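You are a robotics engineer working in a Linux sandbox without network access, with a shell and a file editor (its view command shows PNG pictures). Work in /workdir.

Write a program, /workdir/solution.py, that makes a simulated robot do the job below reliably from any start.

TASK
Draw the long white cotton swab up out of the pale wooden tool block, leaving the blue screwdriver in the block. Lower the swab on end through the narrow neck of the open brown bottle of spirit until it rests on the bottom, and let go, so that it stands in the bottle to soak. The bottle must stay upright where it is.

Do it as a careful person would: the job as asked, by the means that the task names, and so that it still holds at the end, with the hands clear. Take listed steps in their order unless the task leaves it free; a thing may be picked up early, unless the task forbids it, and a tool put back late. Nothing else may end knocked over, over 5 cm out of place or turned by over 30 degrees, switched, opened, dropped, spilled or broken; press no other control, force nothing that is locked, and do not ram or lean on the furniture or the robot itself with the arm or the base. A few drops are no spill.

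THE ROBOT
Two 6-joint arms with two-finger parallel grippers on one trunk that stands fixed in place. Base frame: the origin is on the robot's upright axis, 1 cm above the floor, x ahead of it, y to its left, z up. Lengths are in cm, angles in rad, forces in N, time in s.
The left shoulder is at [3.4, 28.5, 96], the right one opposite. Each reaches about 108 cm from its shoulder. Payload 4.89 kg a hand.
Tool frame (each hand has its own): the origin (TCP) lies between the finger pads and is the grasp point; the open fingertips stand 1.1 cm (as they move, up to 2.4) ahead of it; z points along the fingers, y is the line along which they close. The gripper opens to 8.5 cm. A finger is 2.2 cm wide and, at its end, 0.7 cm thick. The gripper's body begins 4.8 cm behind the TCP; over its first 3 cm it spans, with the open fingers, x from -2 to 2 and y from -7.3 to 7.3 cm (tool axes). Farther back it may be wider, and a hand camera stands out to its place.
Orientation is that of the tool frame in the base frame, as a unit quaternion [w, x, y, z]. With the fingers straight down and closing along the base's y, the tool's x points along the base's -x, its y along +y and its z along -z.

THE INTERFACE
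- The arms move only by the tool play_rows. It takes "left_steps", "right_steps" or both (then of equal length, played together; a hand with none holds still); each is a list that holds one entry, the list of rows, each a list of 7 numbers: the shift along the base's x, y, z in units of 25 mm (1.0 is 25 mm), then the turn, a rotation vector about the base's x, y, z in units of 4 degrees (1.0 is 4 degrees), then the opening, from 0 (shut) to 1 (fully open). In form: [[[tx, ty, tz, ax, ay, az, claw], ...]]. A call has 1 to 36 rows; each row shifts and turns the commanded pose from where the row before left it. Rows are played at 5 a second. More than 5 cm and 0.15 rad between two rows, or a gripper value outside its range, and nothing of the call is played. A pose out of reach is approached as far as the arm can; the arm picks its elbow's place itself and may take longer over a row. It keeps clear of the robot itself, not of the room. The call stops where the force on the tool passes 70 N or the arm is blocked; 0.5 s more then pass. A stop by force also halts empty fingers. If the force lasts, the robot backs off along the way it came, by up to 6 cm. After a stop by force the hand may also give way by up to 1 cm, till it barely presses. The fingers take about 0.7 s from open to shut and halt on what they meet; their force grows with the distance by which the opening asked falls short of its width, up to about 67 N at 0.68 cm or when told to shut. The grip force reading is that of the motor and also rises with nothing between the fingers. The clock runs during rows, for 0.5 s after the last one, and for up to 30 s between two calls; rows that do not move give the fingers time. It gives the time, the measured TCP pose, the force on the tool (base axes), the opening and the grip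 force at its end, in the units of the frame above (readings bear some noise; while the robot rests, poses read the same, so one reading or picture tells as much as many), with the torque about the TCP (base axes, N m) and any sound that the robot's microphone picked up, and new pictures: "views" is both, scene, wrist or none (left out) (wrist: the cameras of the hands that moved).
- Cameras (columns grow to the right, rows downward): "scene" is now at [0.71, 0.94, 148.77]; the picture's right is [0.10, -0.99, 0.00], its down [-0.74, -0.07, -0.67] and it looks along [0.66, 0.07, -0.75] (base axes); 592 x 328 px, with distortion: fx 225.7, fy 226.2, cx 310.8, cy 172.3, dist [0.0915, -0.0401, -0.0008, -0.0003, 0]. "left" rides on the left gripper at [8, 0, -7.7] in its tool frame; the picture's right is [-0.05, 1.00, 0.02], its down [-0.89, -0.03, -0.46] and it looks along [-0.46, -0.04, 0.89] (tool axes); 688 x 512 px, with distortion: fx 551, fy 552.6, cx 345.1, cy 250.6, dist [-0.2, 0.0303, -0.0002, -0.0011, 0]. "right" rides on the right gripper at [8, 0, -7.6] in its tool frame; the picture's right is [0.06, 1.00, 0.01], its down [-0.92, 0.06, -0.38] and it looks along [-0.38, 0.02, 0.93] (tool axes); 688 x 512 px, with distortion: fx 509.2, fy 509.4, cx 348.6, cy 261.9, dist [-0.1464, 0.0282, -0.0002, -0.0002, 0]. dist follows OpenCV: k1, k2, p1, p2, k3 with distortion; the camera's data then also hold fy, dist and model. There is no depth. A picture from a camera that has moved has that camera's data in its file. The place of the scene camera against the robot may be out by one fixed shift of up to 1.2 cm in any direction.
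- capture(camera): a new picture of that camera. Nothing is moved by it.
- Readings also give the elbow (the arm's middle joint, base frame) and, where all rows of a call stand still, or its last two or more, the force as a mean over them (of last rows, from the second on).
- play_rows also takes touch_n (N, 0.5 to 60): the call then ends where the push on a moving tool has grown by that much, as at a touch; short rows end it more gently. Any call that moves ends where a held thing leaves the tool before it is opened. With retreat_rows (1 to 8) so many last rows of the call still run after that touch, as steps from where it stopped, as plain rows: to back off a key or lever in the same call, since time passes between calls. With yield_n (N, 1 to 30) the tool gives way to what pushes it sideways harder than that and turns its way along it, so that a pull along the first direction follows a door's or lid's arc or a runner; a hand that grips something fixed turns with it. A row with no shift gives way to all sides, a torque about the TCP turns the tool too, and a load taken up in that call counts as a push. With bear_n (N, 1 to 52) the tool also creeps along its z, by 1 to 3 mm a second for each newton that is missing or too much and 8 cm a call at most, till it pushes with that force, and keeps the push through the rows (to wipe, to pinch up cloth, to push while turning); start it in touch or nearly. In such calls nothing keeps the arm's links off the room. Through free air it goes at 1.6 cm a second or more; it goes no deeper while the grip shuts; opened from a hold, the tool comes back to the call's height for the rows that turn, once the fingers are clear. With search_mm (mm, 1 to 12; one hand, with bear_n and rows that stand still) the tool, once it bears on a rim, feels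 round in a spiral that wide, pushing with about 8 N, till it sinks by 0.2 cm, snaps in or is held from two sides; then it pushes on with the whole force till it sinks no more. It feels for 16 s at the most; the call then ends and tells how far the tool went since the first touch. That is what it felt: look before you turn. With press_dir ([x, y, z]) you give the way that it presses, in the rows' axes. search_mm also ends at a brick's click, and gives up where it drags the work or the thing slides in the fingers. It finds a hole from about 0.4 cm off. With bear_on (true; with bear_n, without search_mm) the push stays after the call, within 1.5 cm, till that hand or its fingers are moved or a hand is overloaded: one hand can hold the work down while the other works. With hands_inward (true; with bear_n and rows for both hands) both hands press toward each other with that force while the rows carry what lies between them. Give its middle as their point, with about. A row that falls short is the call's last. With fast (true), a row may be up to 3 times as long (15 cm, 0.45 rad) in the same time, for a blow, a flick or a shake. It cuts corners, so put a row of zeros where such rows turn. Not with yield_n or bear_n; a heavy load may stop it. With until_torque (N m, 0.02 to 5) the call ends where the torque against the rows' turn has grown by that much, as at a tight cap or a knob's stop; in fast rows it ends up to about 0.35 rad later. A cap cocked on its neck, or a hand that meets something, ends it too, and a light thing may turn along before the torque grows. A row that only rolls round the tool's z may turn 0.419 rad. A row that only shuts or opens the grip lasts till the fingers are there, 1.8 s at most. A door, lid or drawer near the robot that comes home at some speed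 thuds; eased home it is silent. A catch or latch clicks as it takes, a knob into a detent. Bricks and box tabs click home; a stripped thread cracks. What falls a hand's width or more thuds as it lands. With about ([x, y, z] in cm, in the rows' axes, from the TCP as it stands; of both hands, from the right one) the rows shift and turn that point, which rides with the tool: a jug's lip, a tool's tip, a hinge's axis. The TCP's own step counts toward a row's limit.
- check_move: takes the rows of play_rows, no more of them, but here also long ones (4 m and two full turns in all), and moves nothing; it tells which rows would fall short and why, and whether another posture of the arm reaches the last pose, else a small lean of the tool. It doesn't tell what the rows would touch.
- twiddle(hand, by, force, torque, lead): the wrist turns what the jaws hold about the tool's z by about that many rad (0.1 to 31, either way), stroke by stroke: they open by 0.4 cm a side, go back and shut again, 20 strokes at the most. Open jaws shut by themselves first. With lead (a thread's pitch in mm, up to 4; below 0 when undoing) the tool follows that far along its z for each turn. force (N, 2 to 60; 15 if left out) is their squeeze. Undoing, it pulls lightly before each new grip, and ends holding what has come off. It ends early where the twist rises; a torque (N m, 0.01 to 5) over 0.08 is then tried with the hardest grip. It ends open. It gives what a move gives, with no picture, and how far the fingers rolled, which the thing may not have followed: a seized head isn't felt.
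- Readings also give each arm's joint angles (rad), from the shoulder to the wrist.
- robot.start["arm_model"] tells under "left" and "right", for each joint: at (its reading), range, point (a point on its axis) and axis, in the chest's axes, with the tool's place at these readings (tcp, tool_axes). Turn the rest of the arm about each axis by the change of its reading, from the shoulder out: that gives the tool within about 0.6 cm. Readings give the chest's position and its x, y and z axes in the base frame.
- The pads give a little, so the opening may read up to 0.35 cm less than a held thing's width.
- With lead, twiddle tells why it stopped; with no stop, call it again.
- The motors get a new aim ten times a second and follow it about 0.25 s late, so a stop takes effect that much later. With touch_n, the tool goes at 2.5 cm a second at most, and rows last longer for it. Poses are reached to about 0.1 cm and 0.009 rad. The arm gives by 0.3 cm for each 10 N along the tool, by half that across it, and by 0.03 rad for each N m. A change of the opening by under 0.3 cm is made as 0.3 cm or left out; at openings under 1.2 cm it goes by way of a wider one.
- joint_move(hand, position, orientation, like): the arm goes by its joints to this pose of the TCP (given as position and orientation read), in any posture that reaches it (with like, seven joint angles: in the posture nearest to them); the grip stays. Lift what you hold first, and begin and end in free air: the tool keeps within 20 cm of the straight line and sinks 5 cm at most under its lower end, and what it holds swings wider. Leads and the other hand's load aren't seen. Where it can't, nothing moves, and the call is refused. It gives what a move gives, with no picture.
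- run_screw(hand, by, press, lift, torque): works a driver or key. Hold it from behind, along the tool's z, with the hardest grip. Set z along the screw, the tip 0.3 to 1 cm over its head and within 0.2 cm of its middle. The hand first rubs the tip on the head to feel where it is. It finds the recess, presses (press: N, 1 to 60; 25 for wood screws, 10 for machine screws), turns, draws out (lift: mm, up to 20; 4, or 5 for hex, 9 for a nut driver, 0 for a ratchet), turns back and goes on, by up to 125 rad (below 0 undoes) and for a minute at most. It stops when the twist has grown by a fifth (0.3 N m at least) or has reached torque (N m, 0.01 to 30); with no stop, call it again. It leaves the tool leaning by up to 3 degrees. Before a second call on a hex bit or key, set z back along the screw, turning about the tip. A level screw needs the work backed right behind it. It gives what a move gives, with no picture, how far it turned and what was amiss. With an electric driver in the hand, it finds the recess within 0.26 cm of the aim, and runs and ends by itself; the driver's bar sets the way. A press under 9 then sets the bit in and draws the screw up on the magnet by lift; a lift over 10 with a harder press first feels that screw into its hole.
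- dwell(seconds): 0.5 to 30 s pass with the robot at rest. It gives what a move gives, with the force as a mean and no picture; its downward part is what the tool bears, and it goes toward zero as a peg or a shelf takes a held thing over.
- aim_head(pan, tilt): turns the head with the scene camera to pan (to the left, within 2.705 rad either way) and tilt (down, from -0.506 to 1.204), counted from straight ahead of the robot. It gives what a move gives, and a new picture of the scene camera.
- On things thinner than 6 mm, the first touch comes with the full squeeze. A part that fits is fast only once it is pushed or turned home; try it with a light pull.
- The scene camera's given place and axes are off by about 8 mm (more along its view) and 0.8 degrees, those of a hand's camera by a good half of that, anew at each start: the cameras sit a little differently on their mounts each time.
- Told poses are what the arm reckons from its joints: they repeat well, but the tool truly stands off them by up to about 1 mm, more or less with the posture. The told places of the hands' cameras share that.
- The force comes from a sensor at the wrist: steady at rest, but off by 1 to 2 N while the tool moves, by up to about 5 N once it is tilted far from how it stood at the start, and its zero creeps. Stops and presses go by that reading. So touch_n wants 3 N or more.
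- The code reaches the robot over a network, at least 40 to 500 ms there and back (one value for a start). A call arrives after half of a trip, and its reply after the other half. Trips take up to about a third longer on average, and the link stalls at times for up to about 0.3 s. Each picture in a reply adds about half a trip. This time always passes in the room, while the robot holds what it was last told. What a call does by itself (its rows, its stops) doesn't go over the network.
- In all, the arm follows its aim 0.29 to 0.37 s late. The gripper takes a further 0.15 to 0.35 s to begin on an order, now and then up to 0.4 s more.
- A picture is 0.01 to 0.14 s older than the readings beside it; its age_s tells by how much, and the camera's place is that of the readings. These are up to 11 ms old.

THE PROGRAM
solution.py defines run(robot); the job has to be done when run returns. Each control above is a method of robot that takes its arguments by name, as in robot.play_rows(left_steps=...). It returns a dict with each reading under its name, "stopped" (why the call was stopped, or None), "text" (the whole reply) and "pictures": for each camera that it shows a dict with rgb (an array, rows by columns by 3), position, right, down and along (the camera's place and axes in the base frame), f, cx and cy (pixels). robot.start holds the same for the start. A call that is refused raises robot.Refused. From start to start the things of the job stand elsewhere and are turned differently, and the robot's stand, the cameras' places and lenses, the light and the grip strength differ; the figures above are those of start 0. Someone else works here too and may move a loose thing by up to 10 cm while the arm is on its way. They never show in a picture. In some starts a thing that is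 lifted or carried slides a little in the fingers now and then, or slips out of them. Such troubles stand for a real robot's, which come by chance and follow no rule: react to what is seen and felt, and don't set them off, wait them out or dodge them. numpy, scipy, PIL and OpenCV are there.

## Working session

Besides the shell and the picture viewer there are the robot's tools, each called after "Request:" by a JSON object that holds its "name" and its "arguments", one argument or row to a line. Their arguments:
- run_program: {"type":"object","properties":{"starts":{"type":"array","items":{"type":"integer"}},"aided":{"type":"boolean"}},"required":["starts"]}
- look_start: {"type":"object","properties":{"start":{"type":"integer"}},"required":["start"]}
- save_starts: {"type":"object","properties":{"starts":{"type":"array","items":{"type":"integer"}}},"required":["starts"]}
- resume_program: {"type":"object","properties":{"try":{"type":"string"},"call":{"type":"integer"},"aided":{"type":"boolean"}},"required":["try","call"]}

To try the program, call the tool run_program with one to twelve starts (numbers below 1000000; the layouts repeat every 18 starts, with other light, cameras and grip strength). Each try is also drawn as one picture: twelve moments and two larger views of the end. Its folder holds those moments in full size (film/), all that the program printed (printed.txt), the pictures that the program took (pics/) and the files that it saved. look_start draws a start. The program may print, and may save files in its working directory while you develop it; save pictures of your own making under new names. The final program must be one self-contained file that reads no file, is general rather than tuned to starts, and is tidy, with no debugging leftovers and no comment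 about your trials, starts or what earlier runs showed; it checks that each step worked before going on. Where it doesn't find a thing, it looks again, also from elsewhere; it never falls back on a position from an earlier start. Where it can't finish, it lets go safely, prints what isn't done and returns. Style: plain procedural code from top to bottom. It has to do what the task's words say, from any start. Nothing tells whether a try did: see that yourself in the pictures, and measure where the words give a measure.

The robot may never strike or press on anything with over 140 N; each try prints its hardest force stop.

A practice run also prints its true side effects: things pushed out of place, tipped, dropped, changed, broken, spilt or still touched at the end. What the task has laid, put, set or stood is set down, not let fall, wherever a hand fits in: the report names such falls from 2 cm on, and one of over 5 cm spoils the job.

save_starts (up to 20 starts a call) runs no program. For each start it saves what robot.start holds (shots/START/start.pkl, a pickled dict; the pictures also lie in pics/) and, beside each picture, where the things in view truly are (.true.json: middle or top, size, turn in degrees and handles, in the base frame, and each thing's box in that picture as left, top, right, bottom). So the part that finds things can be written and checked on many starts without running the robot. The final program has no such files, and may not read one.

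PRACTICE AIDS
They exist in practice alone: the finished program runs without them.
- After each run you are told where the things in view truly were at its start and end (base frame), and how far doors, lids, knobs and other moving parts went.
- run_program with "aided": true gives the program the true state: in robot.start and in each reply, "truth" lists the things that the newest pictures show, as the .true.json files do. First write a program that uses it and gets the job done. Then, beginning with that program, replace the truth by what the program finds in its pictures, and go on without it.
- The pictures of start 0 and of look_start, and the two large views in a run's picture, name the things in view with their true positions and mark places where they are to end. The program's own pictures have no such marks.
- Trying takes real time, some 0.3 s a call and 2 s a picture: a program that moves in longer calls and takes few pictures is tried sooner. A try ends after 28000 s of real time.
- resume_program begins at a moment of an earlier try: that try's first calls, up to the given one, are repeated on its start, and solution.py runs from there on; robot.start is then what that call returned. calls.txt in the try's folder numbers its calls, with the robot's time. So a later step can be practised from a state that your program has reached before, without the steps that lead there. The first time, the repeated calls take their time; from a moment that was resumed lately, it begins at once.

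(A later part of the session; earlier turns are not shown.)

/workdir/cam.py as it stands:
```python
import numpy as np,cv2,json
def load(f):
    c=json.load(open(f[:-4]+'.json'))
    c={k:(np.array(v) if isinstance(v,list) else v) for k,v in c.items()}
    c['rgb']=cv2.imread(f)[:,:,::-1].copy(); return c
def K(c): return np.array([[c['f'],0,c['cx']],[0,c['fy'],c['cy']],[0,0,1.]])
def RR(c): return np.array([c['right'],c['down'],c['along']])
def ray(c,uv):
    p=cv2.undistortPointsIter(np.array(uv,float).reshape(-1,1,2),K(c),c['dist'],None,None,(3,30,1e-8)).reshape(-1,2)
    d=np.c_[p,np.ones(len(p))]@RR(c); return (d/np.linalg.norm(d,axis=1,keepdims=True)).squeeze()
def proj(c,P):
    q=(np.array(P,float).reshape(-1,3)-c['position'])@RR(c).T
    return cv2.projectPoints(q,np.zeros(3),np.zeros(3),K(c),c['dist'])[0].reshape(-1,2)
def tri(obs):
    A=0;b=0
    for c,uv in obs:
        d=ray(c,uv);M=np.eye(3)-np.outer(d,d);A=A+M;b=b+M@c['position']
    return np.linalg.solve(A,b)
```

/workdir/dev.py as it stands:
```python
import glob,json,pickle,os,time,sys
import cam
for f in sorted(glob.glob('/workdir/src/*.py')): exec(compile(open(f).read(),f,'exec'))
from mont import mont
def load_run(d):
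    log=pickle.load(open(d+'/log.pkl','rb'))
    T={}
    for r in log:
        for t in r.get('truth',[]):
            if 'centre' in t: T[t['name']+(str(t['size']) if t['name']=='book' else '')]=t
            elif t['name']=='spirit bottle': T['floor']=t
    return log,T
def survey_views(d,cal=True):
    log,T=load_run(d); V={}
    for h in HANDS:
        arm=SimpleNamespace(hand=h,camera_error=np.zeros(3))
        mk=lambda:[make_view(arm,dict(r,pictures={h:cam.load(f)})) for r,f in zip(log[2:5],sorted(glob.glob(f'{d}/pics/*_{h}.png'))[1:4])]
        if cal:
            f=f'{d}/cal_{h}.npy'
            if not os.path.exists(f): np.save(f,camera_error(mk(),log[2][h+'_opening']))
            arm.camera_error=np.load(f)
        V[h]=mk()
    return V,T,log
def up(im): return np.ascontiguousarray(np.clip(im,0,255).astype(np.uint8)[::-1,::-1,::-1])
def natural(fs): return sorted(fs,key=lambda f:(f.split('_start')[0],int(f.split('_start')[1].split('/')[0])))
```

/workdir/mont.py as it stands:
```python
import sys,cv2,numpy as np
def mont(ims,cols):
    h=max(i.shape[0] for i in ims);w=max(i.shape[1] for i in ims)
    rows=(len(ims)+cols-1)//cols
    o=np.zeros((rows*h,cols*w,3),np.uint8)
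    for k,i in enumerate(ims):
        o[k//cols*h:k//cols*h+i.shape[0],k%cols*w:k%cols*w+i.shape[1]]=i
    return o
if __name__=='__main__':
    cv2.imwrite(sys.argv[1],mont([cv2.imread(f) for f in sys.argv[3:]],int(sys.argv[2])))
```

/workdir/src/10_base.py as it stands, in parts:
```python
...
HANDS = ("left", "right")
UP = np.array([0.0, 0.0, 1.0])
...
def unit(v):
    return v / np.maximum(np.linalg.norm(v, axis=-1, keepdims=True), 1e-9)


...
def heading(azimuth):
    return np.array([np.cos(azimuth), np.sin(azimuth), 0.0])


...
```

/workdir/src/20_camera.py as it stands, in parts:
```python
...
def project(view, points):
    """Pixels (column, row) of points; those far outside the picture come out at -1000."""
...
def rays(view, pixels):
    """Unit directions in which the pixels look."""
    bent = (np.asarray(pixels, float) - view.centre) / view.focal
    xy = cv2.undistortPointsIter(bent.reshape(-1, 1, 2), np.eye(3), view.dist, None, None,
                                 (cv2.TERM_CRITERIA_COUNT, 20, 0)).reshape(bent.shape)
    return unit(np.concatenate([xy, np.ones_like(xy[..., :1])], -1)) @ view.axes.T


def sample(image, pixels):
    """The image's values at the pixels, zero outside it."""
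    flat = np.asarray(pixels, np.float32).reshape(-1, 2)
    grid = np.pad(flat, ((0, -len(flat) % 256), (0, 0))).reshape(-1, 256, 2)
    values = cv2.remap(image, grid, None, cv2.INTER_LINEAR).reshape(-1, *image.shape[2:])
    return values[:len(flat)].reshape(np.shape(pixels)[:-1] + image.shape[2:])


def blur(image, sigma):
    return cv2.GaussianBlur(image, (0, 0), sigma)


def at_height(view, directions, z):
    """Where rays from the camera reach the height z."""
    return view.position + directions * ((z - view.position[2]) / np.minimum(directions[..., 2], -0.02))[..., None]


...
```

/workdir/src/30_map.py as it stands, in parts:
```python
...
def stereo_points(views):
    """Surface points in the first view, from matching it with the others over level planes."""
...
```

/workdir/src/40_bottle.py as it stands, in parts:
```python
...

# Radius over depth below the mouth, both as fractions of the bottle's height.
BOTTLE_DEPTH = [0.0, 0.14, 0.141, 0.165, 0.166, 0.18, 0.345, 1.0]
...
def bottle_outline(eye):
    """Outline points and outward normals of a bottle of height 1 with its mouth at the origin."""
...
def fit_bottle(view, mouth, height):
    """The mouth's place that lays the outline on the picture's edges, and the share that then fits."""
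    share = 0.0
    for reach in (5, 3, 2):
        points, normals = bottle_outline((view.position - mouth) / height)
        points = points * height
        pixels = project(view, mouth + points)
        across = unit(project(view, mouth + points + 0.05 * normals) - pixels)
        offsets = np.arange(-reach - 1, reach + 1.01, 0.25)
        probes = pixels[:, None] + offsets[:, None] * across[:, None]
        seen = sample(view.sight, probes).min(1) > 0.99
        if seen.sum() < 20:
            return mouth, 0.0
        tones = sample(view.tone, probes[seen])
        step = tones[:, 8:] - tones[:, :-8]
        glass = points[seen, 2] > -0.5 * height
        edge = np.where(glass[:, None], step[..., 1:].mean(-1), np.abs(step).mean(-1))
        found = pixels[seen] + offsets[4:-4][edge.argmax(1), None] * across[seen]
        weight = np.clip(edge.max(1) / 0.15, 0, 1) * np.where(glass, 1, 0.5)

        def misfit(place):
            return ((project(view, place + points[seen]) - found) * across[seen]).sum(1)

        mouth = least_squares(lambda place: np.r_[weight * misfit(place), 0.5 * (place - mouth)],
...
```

```bash
cd /workdir; python3 - <<'E'
s=open('src/40_bottle.py').read()
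s=s.replace('''        tones = sample(view.tone, probes[seen])
        step = tones[:, 8:] - tones[:, :-8]
''','''        colours = np.exp(sample(view.tone, probes[seen]))
        step = (colours[:, 8:] - colours[:, :-8]) / colours.mean(1, keepdims=True)
''').replace("for reach in (5, 3, 2):","for reach in (6, 4, 2):")
s+='''def bottles_in(view, table):
    """Amber bottles that stand on the table in one picture, each with its mouth, height and fit."""
    rows, columns = view.sight.shape
    pixels = np.stack(np.meshgrid(np.arange(0, columns, 3.0), np.arange(0, rows, 3.0)), -1)
    mouths = at_height(view, rays(view, pixels), table + BOTTLE_HEIGHT)
    cool = np.where(view.sight > 0, blur(view.tone[..., 1:].mean(-1), 1.0), 0)
    scores = np.zeros(pixels.shape[:2])
    for row, column in product(range(0, scores.shape[0], 16), range(0, scores.shape[1], 16)):
        tile = np.s_[row:row + 16, column:column + 16]
        eye = view.position - mouths[tile].mean((0, 1))
        if np.linalg.norm(eye) > 110:
            continue
        points, normals = bottle_outline(eye / BOTTLE_HEIGHT)
        glass = points[:, 2] > -0.5
        points, normals = mouths[tile][:, :, None] + points[glass] * BOTTLE_HEIGHT, normals[glass]
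        outside, inside = (sample(cool, project(view, points + gap * normals)) for gap in (0.4, -0.4))
        scores[tile] = (np.tanh((outside - inside) / 0.25) * (np.minimum(outside, inside) > 2.4)).mean(-1)
    peaks = (scores == ndimage.maximum_filter(scores, 11)) & (scores > 0.4)
    found = []
    for mouth in mouths[peaks][np.argsort(-scores[peaks])[:5]]:
        mouth, share = fit_bottle(view, mouth, BOTTLE_HEIGHT)
        neck = mouth + np.array(list(product((-0.6, 0, 0.6), (-0.6, 0, 0.6), (0, -0.6))))
        amber = np.median(sample(view.tone, project(view, neck)) @ [1, 0, -1])
        scale = (table - view.position[2]) / (mouth[2] - BOTTLE_HEIGHT - view.position[2])
        if share > 0.3 and amber > 0.0 and 0.75 < scale < 1.25:
            found.append(SimpleNamespace(view=view, mouth=view.position + scale * (mouth - view.position),
                                         height=scale * BOTTLE_HEIGHT, share=share, amber=amber))
    return found


'''
s=s.replace("# Radius over","BOTTLE_HEIGHT = 12.6\n# Radius over")
open('src/40_bottle.py','w').write(s)
E
cat > t_bot.py <<'E'
from dev import *
for d in natural(glob.glob('runs/006_*')):
    VV,T,log=survey_views(d)
    H=T['spirit bottle']['size'][2] if 'spirit bottle' in T else T['cotton swab']['size'][2]*.84
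    m=np.array(T['floor']['top'])+UP*H*.968
    for h in HANDS:
        t=time.time();o=[]
        for v in VV[h]:
            B=bottles_in(v,m[2]-H)
            o.append(' '.join(('OK %.1f %+.1f'%(np.linalg.norm(b.mouth-m),b.height-H) if np.linalg.norm(b.mouth-m)<2.5 else 'FALSE')+' %.2f %.2f'%(b.share,b.amber) for b in B))
        print(d[14:],h[0],' | '.join(o))
print(time.time()-t)
E
python3 t_bot.py
```

```text
2 l OK 0.3 -0.1 0.98 1.35 FALSE 0.46 0.49 | OK 0.3 -0.1 0.98 1.35 FALSE 0.32 0.49 | OK 0.2 -0.1 0.97 1.35 FALSE 0.35 0.48 FALSE 0.33 0.71 FALSE 0.38 0.13
2 r OK 0.3 -0.1 0.98 1.80 FALSE 0.45 0.80 FALSE 0.45 0.49 FALSE 0.39 0.06 | OK 0.2 -0.1 0.91 1.75 FALSE 0.51 0.49 | OK 0.3 -0.1 0.93 1.67 FALSE 0.48 0.50 FALSE 0.37 0.80 FALSE 0.36 1.21
4 l OK 0.6 -0.2 0.92 1.29 FALSE 0.42 0.85 | OK 0.6 -0.2 0.85 1.27 FALSE 0.37 0.53 FALSE 0.31 0.58 | OK 0.7 -0.2 0.89 1.30 FALSE 0.42 0.60
4 r OK 0.6 -0.1 0.94 1.30 FALSE 0.55 0.19 FALSE 0.39 0.52 FALSE 0.34 0.14 | OK 0.6 -0.1 0.92 1.30 FALSE 0.51 0.20 FALSE 0.37 0.54 FALSE 0.31 0.18 | OK 0.6 -0.1 0.95 1.34 FALSE 0.37 0.16 FALSE 0.30 0.30
6 l OK 0.4 -0.1 0.95 1.40 FALSE 0.43 0.25 FALSE 0.34 0.16 FALSE 0.35 0.46 | OK 0.4 -0.1 0.95 1.38 FALSE 0.38 0.32 FALSE 0.32 0.85 FALSE 0.45 0.47 | FALSE 0.39 0.20 FALSE 0.35 0.47 FALSE 0.48 0.41
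6 r OK 0.5 -0.0 0.93 1.43 FALSE 0.38 0.65 FALSE 0.55 0.87 FALSE 0.31 0.94 | OK 0.5 -0.0 0.95 1.50 FALSE 0.39 0.91 FALSE 0.39 0.94 FALSE 0.35 0.56 FALSE 0.33 0.02 | OK 0.5 -0.0 1.00 1.44 FALSE 0.34 0.67 FALSE 0.32 0.50 FALSE 0.33 0.19
7 l OK 0.1 -0.1 0.94 1.35 FALSE 0.40 0.54 FALSE 0.67 0.52 FALSE 0.32 0.59 FALSE 0.33 0.63 | OK 0.1 -0.1 0.96 1.33 FALSE 0.35 0.29 FALSE 0.33 0.53 FALSE 0.62 0.51 | OK 0.1 -0.1 0.95 1.29 FALSE 0.64 0.52 FALSE 0.36 0.95
7 r OK 0.5 -0.1 0.95 1.66 FALSE 0.40 0.12 FALSE 0.34 1.03 | OK 0.4 -0.1 0.97 1.72 FALSE 0.52 0.13 FALSE 0.49 0.51 FALSE 0.36 0.56 | OK 0.5 -0.1 0.92 1.62 FALSE 0.37 0.53 FALSE 0.47 0.61 FALSE 0.45 0.23
8 l FALSE 0.40 0.61 FALSE 0.38 0.41 FALSE 0.40 0.27 | FALSE 0.38 0.41 FALSE 0.37 0.26 FALSE 0.34 0.62 FALSE 0.62 0.23 | FALSE 0.40 0.61 FALSE 0.40 0.25 FALSE 0.46 1.04
8 r OK 0.5 -0.2 0.98 1.36 FALSE 0.45 0.44 FALSE 0.51 0.62 | OK 0.4 -0.2 0.92 1.37 FALSE 0.36 0.38 | FALSE 0.47 0.63 FALSE 0.42 0.48 FALSE 0.38 0.38
9 l OK 0.6 -0.1 0.78 1.51 FALSE 0.31 0.59 FALSE 0.38 0.41 FALSE 0.35 0.41 | OK 1.8 -0.8 0.54 1.39 FALSE 0.47 0.15 FALSE 0.31 0.59 FALSE 0.41 0.33 | FALSE 0.43 0.34 FALSE 0.33 0.66 OK 0.7 -0.1 1.00 1.61
9 r OK 0.5 -0.1 1.00 1.40 FALSE 0.40 0.52 FALSE 0.31 0.51 | OK 0.4 -0.1 0.98 1.41 | OK 0.4 -0.1 1.00 1.41 FALSE 0.43 0.00 FALSE 0.44 0.85
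10 l OK 0.4 -0.1 0.91 1.76 FALSE 0.30 0.06 FALSE 0.46 0.05 FALSE 0.51 0.08 | FALSE 0.40 0.04 FALSE 0.35 0.08 FALSE 0.54 0.05 FALSE 0.32 0.68 FALSE 0.39 0.43 | OK 0.4 -0.1 0.84 1.73 FALSE 0.39 0.05 FALSE 0.41 0.05 FALSE 0.36 0.04
10 r OK 0.3 -0.1 1.00 1.62 | OK 0.3 -0.1 1.00 1.60 FALSE 0.31 0.67 | OK 0.3 -0.1 0.98 1.58 FALSE 0.46 0.08
11 l FALSE 0.32 0.59 FALSE 0.35 0.40 FALSE 0.43 0.01 | FALSE 0.38 0.58 FALSE 0.43 0.44 FALSE 0.53 0.43 | FALSE 0.33 0.59
11 r OK 0.4 -0.1 1.00 1.47 FALSE 0.45 0.72 FALSE 0.45 0.77 FALSE 0.37 0.37 | OK 0.4 -0.1 1.00 1.44 FALSE 0.54 0.21 FALSE 0.46 0.73 FALSE 0.41 0.01 | OK 0.4 -0.2 0.98 1.45 FALSE 0.56 0.22 FALSE 0.36 0.75
12 l OK 0.6 +0.1 0.89 1.37 FALSE 0.44 0.57 | OK 0.6 +0.1 0.89 1.37 FALSE 0.44 0.41 FALSE 0.33 0.40 | OK 0.6 +0.1 0.85 1.46 FALSE 0.48 0.57 FALSE 0.40 0.86
12 r OK 0.8 -0.4 0.84 1.32 FALSE 0.52 0.21 FALSE 0.48 0.63 | OK 0.5 -0.2 1.00 1.30 FALSE 0.58 0.21 FALSE 0.46 0.60 FALSE 0.36 0.49 | OK 0.5 -0.2 0.92 1.29 FALSE 0.38 0.64 FALSE 0.55 0.20 FALSE 0.34 0.54
13 l OK 0.4 -0.2 1.00 1.72 FALSE 0.34 0.16 FALSE 0.41 0.34 FALSE 0.33 0.33 | OK 0.5 -0.2 0.98 1.63 FALSE 0.39 0.17 FALSE 0.37 0.28 | FALSE 0.37 0.31 OK 0.4 -0.2 0.81 1.77 FALSE 0.38 0.62
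13 r OK 0.4 +0.1 1.00 1.47 FALSE 0.45 0.80 | OK 0.5 +0.0 0.98 1.43 FALSE 0.34 0.09 FALSE 0.37 0.56 FALSE 0.46 0.85 | OK 0.6 +0.1 0.98 1.44 FALSE 0.34 0.53
16 l FALSE 0.31 0.85 FALSE 0.46 0.85 FALSE 0.32 0.47 FALSE 0.37 0.66 | FALSE 0.31 0.43 FALSE 0.31 0.46 FALSE 0.42 0.09 FALSE 0.44 0.67 | FALSE 0.38 0.94
16 r OK 0.6 -0.3 1.00 1.32 FALSE 0.49 0.10 FALSE 0.37 0.75 FALSE 0.34 0.88 FALSE 0.42 0.47 | OK 0.5 -0.2 0.97 1.28 FALSE 0.57 0.09 FALSE 0.33 0.18 FALSE 0.31 0.74 | OK 0.6 -0.2 0.98 1.29 FALSE 0.41 0.83 FALSE 0.37 0.44 FALSE 0.32 0.85
17 l OK 0.5 -0.2 0.95 1.28 FALSE 0.31 0.85 FALSE 0.39 0.38 | OK 1.7 -0.5 0.45 1.12 | OK 0.5 -0.2 1.00 1.33 FALSE 0.37 0.85 FALSE 0.38 0.27
17 r OK 0.3 -0.1 0.97 1.29 FALSE 0.31 0.08 FALSE 0.35 0.56 FALSE 0.35 0.09 | OK 0.3 -0.2 0.94 1.31 FALSE 0.32 0.57 FALSE 0.33 0.56 | OK 0.3 -0.1 0.98 1.27 FALSE 0.33 0.07 FALSE 0.33 0.57
1.4247968196868896
```

```bash
cd /workdir; sed -i 's/if share > 0.3 and amber > 0.0 and/if share > 0.68 and amber > 0.8 and/; s/, share=share, amber=amber))/, share=share))/' src/40_bottle.py
cat > src/50_swab.py <<'E'
# ---------------------------------------------------------------- seeing the swab

HEAD_MIDDLE = 0.6       # from the swab's cotton end to where the cotton is thickest
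HEAD_RADIUS = 0.23
STICK_RADIUS = 0.12


def white_heads(view, distance, axes):
    """Pixels and scores of small white blobs that could be a cotton head along one of the axes.

    distance gives, for viewing directions, how far off the head is expected.
    """
    white = np.ascontiguousarray(view.tone.min(-1))
    size = max(0.8, 0.7 * HEAD_RADIUS * view.focal[0] / distance(view.axes[:, 2]))
    response = (blur(white, size) - blur(white, 2.5 * size)) * view.sight
    pixels = np.argwhere((response == ndimage.maximum_filter(response, 5)) & (response > 0.02))[:, ::-1]
    if not len(pixels):
        return np.zeros((0, 2)), np.zeros(0)
    directions = rays(view, pixels)
    centres = view.position + directions * np.reshape(distance(directions), (-1, 1))
    scores = np.zeros(len(pixels))
    for axis in axes:
        side = unit(np.cross(axis, directions))
        onward = np.cross(directions, side)
        inside = [0.15 * axis, -0.3 * axis, 0.1 * side, -0.1 * side]
        outside = [k * axis + sign * 0.6 * side for k in (0.3, -0.2, -0.8) for sign in (-1, 1)]
        outside += [HEAD_MIDDLE * axis + 0.5 * onward + k * side for k in (-0.3, 0, 0.3)]
        inside, outside = (np.array([sample(white, project(view, centres + offset)) for offset in offsets])
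                           for offsets in (inside, outside))
        scores = np.maximum(scores, inside.min(0) - np.sort(outside, axis=0)[-2])
    tint = np.ptp(sample(view.tone, pixels), axis=-1)
    good = (scores > 0.06) & (tint < 0.5) & (sample(white, pixels) > np.median(white))
    return pixels[good].astype(float), np.tanh(scores[good] / 0.3)


def head_places(views, heights, axes):
    """Places at the given heights where several views agree on a white head, the likeliest first."""
    spots = []
    for view in views:
        drop = view.position[2] - np.mean(heights)
        spots.append(white_heads(view, lambda d: drop / np.maximum(-d[..., 2], 0.3), axes))
    places = []
    for view, (pixels, _) in zip(views, spots):
        for pixel in pixels:
            points = at_height(view, rays(view, pixel), heights)
            support = []
            for other, (other_pixels, scores) in zip(views, spots):
                apart = np.linalg.norm(project(other, points)[:, None] - other_pixels, axis=-1)
                slack = 2.5 if other.arm is view.arm else 8.0
                support.append((scores * np.exp(-(apart / slack) ** 2)).max(1, initial=0))
            support = np.array(support)
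            best = support.sum(0).argmax()
            if (support[:, best] > 0.15).sum() >= 3:
                places.append((support[:, best].sum(), points[best]))
    distinct = []
    for score, point in sorted(places, key=lambda place: -place[0]):
        if all(np.linalg.norm(point - other) > 2 for _, other in distinct):
            distinct.append((score, point))
    return distinct


def stick_line(view, top, axis, length, slack):
    """The stick that runs down from about top, against axis, as one picture shows it.

    slack is how far to the side it may be at the top and after length. The result has the plane through
    camera and stick (normal), its clarity from 0 to 1, and a point on the ray to each end that is in sight.
    """
    side = unit(np.cross(axis, top - view.position))
    grain = 0.04
    along = np.arange(-1.0, length + 4.0, 0.1)
    half = int((max(slack) * 1.5 + 0.6) / grain)
    spine = top - np.outer(along, axis)
    pixel = np.linalg.norm(spine - view.position, axis=1)[:, None, None] / view.focal[0]
    strip = spine[:, None] + np.outer(np.arange(-half, half + 1) * grain, side)
    near, far = np.maximum(STICK_RADIUS - 1.3 * pixel, 0), STICK_RADIUS + 1.7 * pixel
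    probes = [project(view, strip + offset * side) for offset in (-far, -near, near, far)]
    seen = np.minimum(sample(view.sight, probes[0]), sample(view.sight, probes[3])) > 0.99
    a, b, c, d = (ndimage.gaussian_filter1d(sample(view.tone, probe), 1.2, axis=0) for probe in probes)
    ab, bc, cd, ad = (np.linalg.norm(step, axis=-1) for step in (a - b, b - c, c - d, a - d))
    ridge = np.tanh(np.minimum(np.sqrt(ab * cd), (ab + bc + cd - ad) / 2) / 0.35) * seen

    def columns(at_top, at_end, places):
        offsets = at_top + (at_end - at_top) * places / length
        return np.rint(offsets / grain + half).astype(int).clip(0, 2 * half)

    rows = np.flatnonzero((along > 1.9) & (along < length))
    lines = np.array(list(product(*(np.arange(-room, room + 0.01, grain) for room in slack))))
    sums = ridge[rows, columns(lines[:, :1], lines[:, 1:], along[rows])].sum(1)
    close = (sums >= 0.9 * sums.max()) & (np.abs(lines - lines[sums.argmax()]).max(1) < 0.3)
    at_top, at_end = lines[close].mean(0)
    line = spine + np.outer(at_top + (at_end - at_top) * along / length, side)
    on_line = np.arange(len(along)), columns(at_top, at_end, along)
    ridge, seen = ridge[on_line], seen[on_line]
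    stick = SimpleNamespace(view=view, normal=unit(np.cross(line[0] - view.position, line[-1] - line[0])),
                            clarity=ridge[rows].sum() / max(seen[rows].sum(), 25), top=None, end=None)
    last = rows[0] + np.cumsum(ridge[rows[0]:] - 0.5 * stick.clarity).argmax()
    if last + 6 < len(along) and seen[last:last + 6].all():
        stick.end = line[last]
    white = np.exp(sample(view.tone, project(view, line[:24])).min(-1))
    if seen[:24].all():
        stick.top = line[(white[3:] - white[:-3]).argmax() + 1]
    return stick


E
cat > t_sw.py <<'E'
from dev import *
def true_swab(t):
    a=np.radians(t['yaw']+180); k=np.radians(180-t['tilt']); u=heading(a)*np.sin(k)+UP*np.cos(k)
    return np.array(t['centre'])+u*t['size'][2]/2,u
if __name__=='__main__':
  for d in natural(glob.glob('runs/006_*')):
    VV,T,log=survey_views(d); views=VV['left']+VV['right']
    top,u=true_swab(T['cotton swab']); tz=T['floor']['top'][2]-.42
    t=time.time();P=head_places(views,tz+np.arange(11,19,.25),[UP]);t=time.time()-t
    o=[]
    for s,p in P[:4]:
        cl=[stick_line(v,p+UP*.6,UP,9,(.6,2.2)).clarity for v in (views[0],views[3])]
        o.append(f'{s:.1f} {np.round(p-top+u*.6,1)} {np.round(cl,2)}')
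    print(d[14:],round(t,1),len(P),' | '.join(o))
E
python3 t_sw.py
```

```text
2 0.3 16 4.5 [ 0.1 -0.2 -0.3] [0.97 0.73] | 3.2 [-2.8  1.1  2.4] [0.96 0.41] | 3.2 [ -3.7 -16.7  -3.1] [1.   0.07] | 2.8 [ -5.1 -25.7  -0.3] [0.   0.11]
4 0.5 55 4.7 [-20.4  -5.9  -1. ] [0.2  0.14] | 4.4 [-0.1  0.5 -0.5] [0.99 0.99] | 4.3 [-18.8 -12.8   1.5] [0.55 0.26] | 4.3 [-21.2  -2.3   0.5] [0.97 0.69]
6 0.3 20 5.4 [ 0.  -0.3 -0.6] [0.99 0.53] | 2.5 [-15.7  13.6  -1.1] [0.06 0.66] | 2.2 [-12.1   3.3  -2.3] [0.18 0.21] | 2.1 [ 5.5 15.1 -4.6] [0.09 0.27]
7 0.3 11 4.9 [-0.3  0.1  0.6] [1.   0.91] | 4.6 [-0.9  0.4 -2.9] [0.9  0.69] | 2.8 [-3.3  1.3  2.4] [1.   0.28] | 2.7 [ -4.1 -22.5   2.6] [0.79 0.78]
8 0.3 57 5.0 [-0.3  0.1  0.1] [0.99 0.97] | 4.1 [-0.6  0.9 -4.4] [0.72 0.36] | 3.6 [-0.3  0.6 -2.4] [0.98 0.67] | 3.0 [-3.2  6.4  1.6] [0.78 0.21]
9 0.3 19 4.8 [ 0.4 -0.2 -0. ] [0.99 0.41] | 2.5 [-9.3  4.  -3.3] [0.07 0.07] | 2.4 [-1.5  0.7 -2.3] [0.74 0.39] | 2.4 [-7.6  2.8  2.5] [0.41 0.23]
10 0.2 17 3.8 [-19.4  -2.    0.6] [0.42 0.95] | 3.0 [-20.7  -1.5   4.1] [0.38 0.38] | 3.0 [-18.5   3.2  -0.4] [0.35 0.41] | 2.8 [ 0.3  0.2 -0.2] [0.82 0.14]
11 0.3 15 4.4 [  1.7 -22.8  -1.5] [0.93 1.  ] | 3.7 [ 0.1 -0.1 -0.3] [1.   0.34] | 3.4 [  3.  -24.3  -3. ] [0.93 0.69] | 2.9 [  1.7 -22.8   1.7] [0.96 1.  ]
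12 0.3 32 3.4 [  3.8 -14.2  -4.3] [0.29 0.29] | 2.8 [ 47.6 -13.3  -4.3] [0.61 0.21] | 2.8 [-13.1  -6.1   3.2] [0.21 0.16] | 2.7 [-10.8  -8.1  -0. ] [0.23 0.48]
13 0.3 29 4.3 [0.3 0.  0.4] [0.76 0.43] | 3.1 [-1.7  0.6  1.2] [0.68 0.51] | 2.9 [-3.   1.3  2.9] [0.71 0.55] | 2.8 [-15.2  10.8   4.4] [0.48 0.11]
16 0.3 22 5.3 [  7.8 -15.8   3.3] [0.93 0.86] | 4.7 [  7.4 -15.9   0.1] [0.89 0.86] | 4.6 [-0.7 -0.1  0.6] [1.   0.49] | 3.4 [  6.1 -15.4   2.1] [0.9  0.99]
17 0.4 41 5.0 [ 0.5  0.3 -0.4] [0.99 0.44] | 4.5 [-31.7   3.    0.6] [1.   0.88] | 3.7 [-28.    2.   -0.9] [0.99 0.39] | 3.4 [-31.7   2.8   2.6] [1.   0.98]
```

```bash
cd /workdir; python3 - <<'E'
s=open('src/50_swab.py').read()
s=s.replace('''        outside += [HEAD_MIDDLE * axis + 0.5 * onward + k * side for k in (-0.3, 0, 0.3)]
        inside, outside = (np.array([sample(white, project(view, centres + offset)) for offset in offsets])
                           for offsets in (inside, outside))
        scores = np.maximum(scores, inside.min(0) - np.sort(outside, axis=0)[-2])
''','''        beyond = [HEAD_MIDDLE * axis + 0.55 * onward + k * side for k in (-0.3, -0.15, 0, 0.15, 0.3)]
        inside, outside, beyond = (np.sort([sample(white, project(view, centres + offset)) for offset in offsets], 0)
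                                   for offsets in (inside, outside, beyond))
        scores = np.maximum(scores, inside[1] - np.maximum(outside[-2], beyond[-1]))
''').replace("else 8.0","else 11.0")
s+='''def standing_swab(views, points, table):
    """The cotton end of a swab that stands on its own, higher than all around it, or None."""
    for _, head in head_places(views, table + np.arange(11, 19, 0.25), [UP]):
        apart = np.linalg.norm(points[:, :2] - head[:2], axis=1)
        crowd = points[(apart > 2.2) & (apart < 5.5) & (points[:, 2] > head[2] - 1)]
        if len(crowd) > 25 or head[2] < table + 12.5:
            continue
        top = head + HEAD_MIDDLE * UP
        if max(stick_line(view, top, UP, 8, (0.6, 2.0)).clarity for view in views) > 0.4:
            return top
    return None


'''
open('src/50_swab.py','w').write(s)
s=open('t_sw.py').read()
s=s.replace("    o=[]\n","""    f=d+'/pts2.npy'
    if not os.path.exists(f): np.save(f,np.concatenate([stereo_points(VV[h]) for h in HANDS]))
    pts=np.load(f);o=[str(np.round(standing_swab(views,pts,tz)-top,1))]
""").replace("P[:4]:\n","""P:
        ap=np.linalg.norm(pts[:,:2]-p[:2],axis=1);cr=((ap>2.2)&(ap<5.5)&(pts[:,2]>p[2]-1)).sum()
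        if cr>100 or p[2]<tz+12.5: continue
        hh=pts[ap<4,2]-tz; bl=((hh>2.3)&(hh<5.5)).sum()
""").replace("{np.round(cl,2)}","{np.round(cl,2)} c{cr} b{bl}")
open('t_sw.py','w').write(s)
E
python3 t_sw.py
```

```text
2 0.3 22 [ 0.  -0.1 -0.3] | 4.5 [ 0.1 -0.2 -0.3] [0.97 0.73] c0 b908 | 3.3 [-2.8  1.1  2.4] [0.96 0.41] c0 b705 | 2.2 [ 25.8 -14.8   1.7] [0.08 0.12] c0 b0 | 2.1 [-22.1   1.3   3.4] [0.2  0.03] c0 b0 | 2.0 [ 15.9 -24.6   4.7] [0.09 0.04] c0 b0 | 1.7 [ 18.9 -25.7   4.7] [0.35 0.14] c0 b1 | 1.7 [ 16.2 -26.6   2.2] [0.13 0.04] c0 b0 | 1.3 [ 39.8 -15.9  -1.6] [0.27 0.32] c0 b0 | 1.1 [ 27.  -15.8  -0.8] [0.05 0.08] c0 b0 | 1.1 [24.9 -5.6  1.7] [0.13 0.14] c0 b0 | 1.0 [-10.2   3.8  -1.3] [0.09 0.02] c0 b1 | 0.7 [  8.7 -14.    4.7] [0.1  0.04] c0 b0
4 0.5 80 [-0.4  0.4 -0.2] | 4.3 [-0.3  0.3 -0.2] [0.99 0.99] c0 b498 | 3.6 [ 2.9 12.8 -0.2] [0.14 0.31] c0 b520 | 3.2 [ 1.2 12.7  1.3] [0.13 0.23] c0 b490 | 2.8 [-1.3 13.   2.8] [0.07 0.06] c0 b202 | 2.7 [ 2.  12.4 -2.5] [0.1  0.15] c1 b573 | 2.7 [ 44.  -14.4  -3. ] [0.13 0.35] c0 b1 | 2.5 [-5.  11.5  2.8] [0.16 0.13] c0 b1 | 2.3 [-1.6 16.2 -0.2] [0.22 0.18] c0 b18 | 2.3 [ 33.8 -41.2  -1.5] [0.07 0.03] c0 b2 | 2.3 [ 6.4 14.8 -2.2] [0.1  0.36] c0 b78 | 2.3 [-0.2 10.6  1.5] [0.21 0.24] c0 b607 | 2.2 [ 0.8 11.4 -1. ] [0.17 0.18] c0 b654 | 2.0 [-1.6  9.4  2.5] [0.21 0.24] c0 b450 | 2.0 [ 28.  -17.3   0.8] [0.07 0.13] c0 b0 | 1.9 [ 43.8 -13.9  -1. ] [0.22 0.48] c0 b3 | 1.9 [ 1.2 15.2  0.8] [0.12 0.06] c0 b188 | 1.9 [ 41.9 -13.9  -2.2] [0.11 0.26] c0 b0 | 1.9 [ 2.6  9.4 -2. ] [0.15 0.42] c0 b984 | 1.8 [-4.8 12.  -2. ] [0.17 0.09] c0 b1 | 1.8 [-6.9 10.4  2.5] [0.14 0.12] c0 b1 | 1.7 [ 5.5 13.6 -0.7] [0.14 0.43] c0 b276 | 1.7 [-4.7  1.5  2.8] [0.99 0.24] c0 b370 | 1.7 [ 2.8 17.5 -2.2] [0.06 0.08] c0 b32 | 1.7 [-6.2  9.3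  0. ] [0.03 0.12] c0 b0 | 1.6 [ 36.4 -19.7  -2. ] [0.08 0.17] c0 b0 | 1.5 [-13.5   3.5   0.8] [0.09 0.32] c0 b2 | 1.5 [ 21.2 -36.1   2.5] [0.16 0.16] c0 b0 | 1.4 [ 25.7 -15.2   2.8] [0.06 0.09] c0 b0 | 1.4 [-2.  10.7 -3.5] [0.1  0.21] c11 b270 | 1.4 [ 38.9 -15.1  -0.2] [0.18 0.35] c0 b0 | 1.3 [ -6.1 -15.8  -3.2] [0.16 0.41] c0 b0 | 1.3 [ 33.1 -18.3   0. ] [0.08 0.15] c0 b0 | 1.3 [-8.6  7.5  1.8] [0.04 0.11] c0 b0 | 1.1 [ 36.3 -42.   -2. ] [0.19 0.04] c1 b4 | 1.0 [ 38.5 -20.4  -1.7] [0.1  0.13] c0 b0 | 0.9 [ 39.4 -16.9  -3.5] [0.05 0.38] c0 b0 | 0.8 [ 22.4 -14.3   2.8] [0.03 0.2 ] c0 b0 | 0.6 [-25.3 -15.3   2.8] [0.35 0.11] c0 b0
6 0.3 30 [-0.  -0.2 -0.6] | 5.4 [ 0.  -0.3 -0.6] [0.99 0.53] c0 b608 | 2.9 [-2.5  0.2  1.2] [0.98 0.35] c0 b495 | 2.7 [-15.7  13.6  -1.1] [0.06 0.66] c0 b0 | 2.7 [-4.4  0.4  2.4] [0.97 0.39] c0 b296 | 2.2 [-19.   13.    2.4] [0.03 0.15] c0 b0 | 2.0 [ 1.3 11.1 -1.8] [0.14 0.2 ] c0 b48 | 1.8 [-16.5  14.9   2.2] [0.02 0.24] c0 b0 | 1.7 [-14.1  14.9  -0.6] [0.1  0.29] c0 b0 | 1.6 [-18.4  12.   -0.6] [0.03 0.26] c12 b0 | 1.6 [ 3.6 12.9 -2.3] [0.17 0.29] c0 b55 | 1.5 [-6.   1.4  3.2] [0.85 0.1 ] c0 b119 | 1.4 [-1.7 10.9 -1.1] [0.1 0.1] c0 b0 | 1.4 [-3.6  6.7 -0.8] [0.11 0.11] c0 b67 | 1.3 [-7.9  5.3 -0.8] [0.1 0.3] c0 b9 | 1.2 [-6.9  6.8 -1.8] [0.12 0.41] c0 b10 | 1.1 [-20.4  11.2   2.2] [0.07 0.1 ] c34 b0 | 1.1 [-13.6  16.9   1.7] [0.07 0.11] c0 b0 | 1.1 [-13.7  33.   -3.1] [0.12 0.06] c0 b55 | 1.1 [-7.8  6.8  1.4] [0.08 0.25] c0 b12 | 1.0 [ 24.5 -11.1   3.2] [0.11 0.1 ] c0 b2 | 1.0 [-5.8  6.7 -0.1] [0.07 0.14] c0 b4 | 0.9 [-10.9   1.9   2.2] [0.24 0.36] c0 b0 | 0.9 [ 0.6 13.4 -3.1] [0.12 0.06] c0 b0
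7 0.3 15 [-0.4  0.2  0.6] | 5.2 [-0.3  0.1  0.6] [1.   0.91] c0 b717 | 1.7 [44.2 -3.4 -2.6] [0.22 0.1 ] c0 b1 | 1.3 [32.1 -0.9  1.4] [0.12 0.3 ] c0 b0 | 1.3 [ 4.1  8.3 -2.9] [0.28 0.34] c0 b856 | 1.2 [-0.9  0.4 -2.9] [0.9  0.69] c0 b796 | 1.1 [ 26.8 -13.7   0.1] [0.05 0.07] c0 b16 | 1.0 [33.7 -1.  -0.1] [0.1  0.15] c0 b0 | 0.7 [-7.8  3.1 -2.1] [0.18 0.31] c0 b81
8 0.5 87 [-0.3  0.2  0.1] | 5.2 [-0.3  0.1  0.1] [0.99 0.97] c0 b539 | 3.6 [ 41.9 -45.   -2.9] [0.48 0.35] c2 b137 | 3.1 [10.1 15.4  1.9] [0.14 0.24] c0 b11 | 3.1 [ 43.  -36.7   1.9] [0.28 0.13] c0 b158 | 3.0 [16.  10.  -3.1] [0.18 0.23] c0 b12 | 2.8 [ 47.9 -46.6  -0.6] [0.3  0.48] c0 b29 | 2.7 [ 45.8 -40.6   0.1] [0.27 0.04] c0 b108 | 2.7 [ 42.5 -35.8  -2.6] [0.12 0.12] c29 b181 | 2.6 [ 38.8 -40.7  -1.6] [0.47 0.55] c0 b47 | 2.5 [ 37.1 -51.5  -2.4] [0.5  0.45] c36 b114 | 2.3 [11.7 13.9  1.1] [0.16 0.15] c0 b0 | 2.3 [10.4 14.9 -0.1] [0.1  0.15] c0 b7 | 2.2 [14.7 11.  -1.6] [0.18 0.22] c0 b14 | 2.2 [ 45.1 -31.6   1.9] [0.48 0.43] c6 b171 | 2.1 [ 23.1 -32.3   2.6] [0.3  0.44] c0 b4 | 2.1 [ 9.3 12.3 -0.9] [0.09 0.1 ] c0 b33 | 2.1 [ 7.5 14.7  1.6] [0.09 0.1 ] c0 b12 | 2.1 [12.3 36.5 -3.1] [0.14 0.08] c0 b6 | 1.9 [ 25.1 -34.4   1.9] [0.25 0.48] c0 b0 | 1.9 [ 40.6 -42.1  -0.1] [0.56 0.53] c0 b89 | 1.9 [-6.1 15.6  2.1] [0.07 0.02] c0 b0 | 1.9 [-3.2  6.2  3.1] [0.96 0.21] c0 b235 | 1.8 [10.1 11.1 -3.1] [0.09 0.11] c5 b89 | 1.8 [ 41.  -29.4   3.1] [0.45 0.32] c6 b157 | 1.8 [ 5.9 28.3  3.1] [0.1  0.26] c0 b0 | 1.8 [ 34.9 -47.8  -0.4] [0.46 0.52] c0 b17 | 1.7 [13.3 15.4 -0.4] [0.12 0.26] c0 b0 | 1.7 [ 36.6 -41.2  -0.6] [0.45 0.36] c0 b25 | 1.7 [ 44.7 -39.8  -1.4] [0.17 0.02] c3 b127 | 1.7 [ 27.8 -35.2   1.1] [0.39 0.42] c0 b0 | 1.6 [ 23.4 -33.7  -2.1] [0.12 0.2 ] c0 b1 | 1.6 [ 33.4 -30.7   1.9] [0.59 0.12] c0 b7 | 1.6 [ 22.5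 -32.1  -1.1] [0.13 0.23] c0 b4 | 1.5 [ 23.1 -41.    2.6] [0.4  0.29] c0 b12 | 1.5 [ 3.2 14.6  1.1] [0.14 0.02] c0 b21 | 1.5 [ 31.5 -42.3   0.9] [0.45 0.38] c0 b0 | 1.5 [ 41.5 -31.7   3.1] [0.28 0.13] c0 b196 | 1.4 [-3.4 21.7  0.9] [0.08 0.03] c0 b0 | 1.4 [ 42.1 -36.2  -0.1] [0.17 0.11] c3 b165 | 1.3 [ 8.4  6.3 -1.6] [0.32 0.22] c0 b501 | 1.3 [ 4.2 10.6  2.1] [0.38 0.11] c0 b37 | 1.3 [10.6 14.4 -2.6] [0.09 0.03] c0 b2 | 1.2 [ 6.8 14.4 -0.4] [0.13 0.02] c0 b9 | 1.2 [ 11.2 -20.9   3.1] [0.05 0.08] c0 b21 | 1.1 [ 22.7 -34.8  -0.1] [0.23 0.12] c0 b0 | 1.1 [ 4.1 13.1 -0.1] [0.15 0.03] c0 b34 | 1.1 [ 26.8 -38.   -2.4] [0.25 0.13] c0 b0 | 1.1 [ 25.5 -49.1   0.9] [0.43 0.  ] c0 b69 | 1.0 [-5.6 13.4 -0.4] [0.08 0.03] c0 b0 | 1.0 [ 43.7 -45.3   2.4] [0.71 0.63] c0 b133 | 0.9 [ 51.7 -42.4   3.1] [0.92 0.27] c0 b0 | 0.8 [13.5 -0.7  2.4] [0.03 0.19] c0 b14
9 0.3 31 [ 0.4 -0.1  0. ] | 4.8 [ 0.4 -0.2 -0. ] [0.99 0.41] c0 b570 | 1.7 [ 37.  -15.   -0.5] [0.15 0.13] c0 b0 | 1.6 [-0.5 11.4  2.7] [0.12 0.03] c0 b1 | 1.6 [ 34.3 -14.1  -0.8] [0.09 0.05] c0 b0 | 1.4 [ 30.6 -15.8   2.2] [0.14 0.07] c0 b0 | 1.4 [30.4 -2.1  1.5] [0.2  0.13] c0 b0 | 1.4 [45.5 -4.   0.2] [0.53 0.12] c0 b9 | 1.3 [ 26.2 -15.5   3.5] [0.14 0.06] c0 b1 | 1.2 [ 24.9 -12.6   4.5] [0.12 0.07] c0 b0 | 1.2 [-14.2  12.5   3. ] [0.41 0.04] c0 b0 | 1.1 [-4.1  5.4 -0.8] [0.11 0.22] c0 b132 | 1.0 [-6.4  4.1 -1.3] [0.12 0.15] c0 b21 | 1.0 [ 28.3 -12.3   1.5] [0.04 0.08] c0 b0 | 0.6 [ 28.4 -15.4   2.5] [0.14 0.06] c0 b0
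10 0.4 47 [ 0.2  0.2 -0.2] | 2.9 [ 0.3  0.2 -0.2] [0.82 0.14] c0 b686 | 2.1 [42.6 -7.5 -1.2] [0.19 0.1 ] c0 b0 | 1.9 [ 0.9 13.9  0.1] [0.17 0.06] c0 b0 | 1.9 [-1.2 13.1  0.3] [0.11 0.13] c0 b8 | 1.8 [-3.1  8.7  3.6] [0.18 0.07] c0 b17 | 1.7 [ 33.4 -31.2   3.3] [0.25 0.04] c8 b90 | 1.6 [ 33.1 -10.3   0.1] [0.08 0.06] c0 b0 | 1.6 [ 29.5 -31.5   5.1] [0.07 0.03] c50 b108 | 1.6 [ 37.5 -30.8   0.1] [0.13 0.04] c0 b1 | 1.5 [40.4 -7.6 -0.7] [0.25 0.08] c0 b0 | 1.5 [ 4.  13.5 -1.2] [0.12 0.01] c0 b0 | 1.5 [ 27.6 -11.8   2.8] [0.13 0.06] c0 b0 | 1.4 [ 30.7 -29.7   1.1] [0.16 0.09] c10 b116 | 1.3 [ 43.2 -41.1  -0.4] [0.03 0.  ] c0 b0 | 1.2 [-5.8  1.5  5.1] [0.25 0.06] c0 b203 | 1.0 [ 30.2 -10.9   1.3] [0.09 0.06] c0 b0 | 0.9 [ -7.4 -27.5   1.8] [0.35 0.03] c0 b0 | 0.8 [ 20.3 -13.1   4.3] [0.03 0.06] c0 b0
11 0.3 23 [ 0.1 -0.1 -0.3] | 4.0 [ 0.1 -0.1 -0.3] [1.   0.34] c0 b1136 | 2.2 [ 35.8 -17.9  -0.3] [0.18 0.12] c0 b6 | 2.1 [-8.  14.3  2.2] [0.4  0.04] c0 b0 | 2.0 [ 28.8 -18.4   1.7] [0.24 0.09] c0 b0 | 1.8 [-19.5 -13.2   1. ] [0.17 0.04] c0 b2 | 1.8 [-11.1  13.8   3.5] [0.4  0.09] c0 b0 | 1.6 [-6.  14.3 -1.3] [0.29 0.02] c0 b0 | 1.4 [-0.5  0.6  1.7] [1.   0.48] c0 b1245 | 1.3 [-21.1 -10.8   4. ] [0.18 0.33] c0 b32 | 1.2 [ 2.4 -0.4 -0.5] [0.99 0.07] c62 b860 | 1.1 [-9.2 11.5  4.7] [0.13 0.05] c0 b0 | 1.1 [-12.7  14.2   1.7] [0.21 0.09] c0 b0 | 1.0 [ 27.8 -12.8   1.5] [0.04 0.14] c0 b0 | 0.9 [-3.3  1.3 -1. ] [0.68 0.59] c83 b804 | 0.9 [-2.   1.1  3.5] [0.99 0.37] c0 b1077
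12 0.4 56 [ 43.5 -15.5  -1.2] | 2.7 [-11.8   3.7   1.2] [0.13 0.1 ] c0 b0 | 2.4 [  1.  -15.3  -2.3] [0.36 0.21] c82 b263 | 2.4 [ 43.6 -15.5  -1.3] [0.18 0.43] c0 b0 | 2.4 [ 0.5 -0.3 -0. ] [0.99 0.25] c0 b396 | 2.2 [ 2.5 -0.9 -2. ] [0.99 0.08] c1 b156 | 2.1 [40.4 -8.6  3. ] [0.39 0.11] c0 b13 | 2.0 [54.3 -5.7 -2.8] [0.13 0.09] c29 b235 | 1.9 [ 2.4 11.5 -1.8] [0.14 0.  ] c0 b225 | 1.8 [ 35.4 -16.3   2.5] [0.23 0.37] c0 b75 | 1.8 [-3.5 11.8 -1.5] [0.17 0.15] c0 b33 | 1.7 [-2.2 17.4 -2. ] [0.54 0.09] c0 b6 | 1.6 [-9.8  3.4  2. ] [0.23 0.03] c0 b0 | 1.6 [39.2 -2.4  3.5] [0.22 0.69] c0 b4 | 1.6 [ 31.2 -18.1   1.5] [0.13 0.13] c0 b0 | 1.5 [ -2.3 -15.3  -1.3] [0.03 0.11] c0 b35 | 1.5 [ 46.7 -16.1  -2. ] [0.25 0.49] c0 b0 | 1.4 [ 34.6 -19.6   0.2] [0.16 0.12] c0 b40 | 1.3 [ 46.3 -20.6  -2.5] [0.29 0.19] c0 b9 | 1.3 [-6.4  3.1 -1. ] [0.16 0.28] c0 b169 | 1.2 [-3.2  9.  -2.5] [0.05 0.14] c0 b69 | 1.2 [-4.9  7.3 -0.5] [0.04 0.2 ] c0 b27 | 1.2 [-19.3  -0.5   3.2] [0.2  0.03] c0 b0 | 1.1 [ 53.4 -26.9  -2. ] [0.43 0.35] c0 b200 | 1.1 [ 47.6 -24.2   1. ] [0.41 0.36] c0 b63 | 1.0 [ 56.2 -24.   -1. ] [0.45 0.48] c0 b138 | 1.0 [-3.9  9.7  1.2] [0.13 0.17] c0 b13 | 1.0 [ 30.4 -11.5  -0. ] [0.1  0.16] c0 b28 | 0.9 [ 28.2 -11.9   1.2] [0.08 0.15] c0 b6
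13 0.3 41 [0.3 0.1 0.5] | 4.8 [0.3 0.  0.4] [0.76 0.43] c0 b567 | 3.4 [-1.7  0.6  1.2] [0.68 0.51] c6 b626 | 3.0 [ 5.5 16.   0.4] [0.17 0.08] c0 b20 | 2.7 [ 7.5 15.9 -1.1] [0.16 0.18] c0 b63 | 2.7 [-5.8  2.3  4.4] [0.59 0.15] c0 b234 | 2.2 [ 6.6 14.1 -1.6] [0.13 0.25] c0 b51 | 2.0 [ 33.4 -12.5   1.2] [0.09 0.26] c0 b13 | 2.0 [ 40.4 -14.8  -1.1] [0.19 0.17] c0 b28 | 1.9 [ 3.3 12.5 -0.3] [0.13 0.2 ] c0 b46 | 1.8 [ 0.1 12.3  0.9] [0.15 0.1 ] c0 b60 | 1.6 [22.4 -9.2  4.4] [0.04 0.1 ] c0 b99 | 1.6 [ 33.  -14.1  -0.3] [0.1  0.08] c0 b0 | 1.4 [ 36.2 -11.8   2.4] [0.27 0.49] c0 b39 | 1.4 [ 36.  -14.5  -0.6] [0.09 0.1 ] c0 b19 | 1.4 [ 5.  12.8 -1.8] [0.13 0.24] c0 b51 | 1.4 [ 38.3 -11.8   1.4] [0.31 0.49] c0 b36 | 1.4 [ 28.4 -10.5   3.9] [0.1  0.23] c0 b0 | 1.3 [-1.5  8.2  4.4] [0.21 0.23] c0 b136 | 1.3 [ 42.7 -15.2  -1.3] [0.25 0.16] c0 b18 | 1.3 [ 31.5 -12.8   0.9] [0.08 0.13] c0 b0 | 1.1 [45.4 -4.6  0.7] [0.58 0.13] c0 b22 | 1.0 [ 44.3 -11.6   1.2] [0.44 0.59] c0 b9 | 1.0 [-3.4  9.   4.4] [0.22 0.13] c10 b71
16 0.3 37 [-0.9 -0.1  0.9] | 4.6 [-0.9 -0.1  0.8] [1.   0.51] c0 b767 | 2.2 [-16.5  13.    2.1] [0.05 0.03] c0 b0 | 2.1 [-18.3  11.6   1.8] [0.06 0.03] c0 b0 | 2.0 [31.4  1.3 -0.9] [0.11 0.05] c0 b0 | 1.8 [-15.   27.5  -2.4] [0.11 0.17] c0 b3 | 1.8 [34.4  2.4  2.3] [0.18 0.26] c0 b0 | 1.8 [-19.8  11.    3.3] [0.06 0.03] c0 b0 | 1.8 [42.3  2.8 -1.4] [0.15 0.1 ] c0 b1 | 1.7 [35.6  2.9  0.8] [0.12 0.26] c0 b0 | 1.6 [ 43.1 -18.1  -2.7] [0.21 0.21] c0 b6 | 1.5 [23.1  1.5  1.6] [0.08 0.06] c0 b1 | 1.5 [30.4  0.7  3.3] [0.25 0.24] c0 b0 | 1.4 [34.9 -7.5  3.3] [0.18 0.36] c0 b0 | 1.4 [ 32.5 -32.4   2.8] [0.33 0.  ] c0 b0 | 1.3 [42.9 -9.5 -2.2] [0.1 0.1] c0 b0 | 1.2 [28.2 -7.8  3.1] [0.08 0.17] c0 b0 | 1.1 [ 16.7 -26.7   2.6] [0.27 0.16] c0 b5 | 1.1 [ 25.2 -11.1   3.3] [0.07 0.09]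 c0 b0 | 1.1 [40.3 -9.5 -0.4] [0.13 0.11] c0 b0 | 1.1 [28.3  1.7  3.3] [0.23 0.19] c0 b0 | 1.0 [-16.9  24.8  -1.2] [0.09 0.16] c0 b3 | 1.0 [-1.5  0.3 -2.2] [0.84 0.27] c0 b848 | 0.9 [34.1  4.  -0.7] [0.11 0.11] c0 b0 | 0.8 [-1.9  0.7  3.3] [0.77 0.44] c0 b847 | 0.8 [22.9  1.4 -0.4] [0.05 0.04] c0 b1 | 0.8 [25.2  3.  -1.9] [0.07 0.03] c0 b1
17 0.5 71 [ 0.5  0.4 -0.4] | 5.2 [ 0.5  0.3 -0.4] [0.99 0.44] c0 b385 | 2.7 [-2.4  0.8  1.9] [0.99 0.43] c0 b358 | 2.6 [-6.5  1.5  4.4] [0.96 0.1 ] c0 b105 | 2.4 [-8.3 -5.3  4.9] [0.21 0.31] c0 b0 | 2.3 [-8.1  4.6  0.4] [0.49 0.64] c0 b25 | 2.2 [-11.    2.5   1.6] [0.08 0.6 ] c0 b26 | 2.2 [ 0.3 11.4 -1.1] [0.15 0.14] c0 b4 | 2.1 [-15.2   8.1  -1.4] [0.08 0.54] c68 b27 | 2.0 [-4.8 10.9  1.1] [0.11 0.12] c0 b1 | 1.9 [-6.8  6.  -0.4] [0.21 0.58] c0 b19 | 1.8 [-18.1  11.2   4.1] [0.06 0.06] c0 b0 | 1.7 [-14.4  22.7  -1.1] [0.08 0.17] c0 b0 | 1.7 [ 0.7 15.3 -0.4] [0.1  0.08] c0 b15 | 1.6 [ 32.8 -11.2   0.4] [0.17 0.07] c0 b0 | 1.6 [-10.   -5.9   2.4] [0.15 0.13] c0 b0 | 1.5 [-15.8  11.3   2.9] [0.08 0.04] c0 b0 | 1.5 [25.7  4.8  4.9] [0.17 0.05] c0 b0 | 1.5 [25.4 -9.9  3.1] [0.17 0.07] c0 b0 | 1.4 [-7.4  8.8  0.1] [0.08 0.27] c0 b0 | 1.4 [ 23.8 -10.1   4.4] [0.19 0.07] c0 b0 | 1.4 [21.9 -7.2  4.4] [0.12 0.15] c0 b13 | 1.4 [-7.3  6.1  2.6] [0.31 0.48] c0 b18 | 1.4 [24.1 -6.3  3.4] [0.07 0.17] c0 b0 | 1.3 [-15.6  15.2   4.9] [0.04 0.11] c0 b0 | 1.3 [-1.5 15.2 -0.6] [0.13 0.12] c0 b11 | 1.3 [-2.3 11.2 -0.6] [0.11 0.18] c0 b0 | 1.3 [19.8 -8.5  4.9] [0.12 0.13] c0 b22 | 1.3 [-4.3  1.5  4.4] [0.86 0.28] c0 b272 | 1.2 [-16.9  13.7   4.9] [0.06 0.1 ] c0 b0 | 1.2 [-13.4  20.2   1.4] [0.04 0.11] c0 b0 | 1.0 [-5.6 -5.9  4.1] [0.24 0.16] c0 b0 | 1.0 [29.4 -4.2  1.1] [0.09 0.23] c0 b0 | 0.8 [-12.4   8.4   3.6] [0.07 0.39] c0 b4
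```

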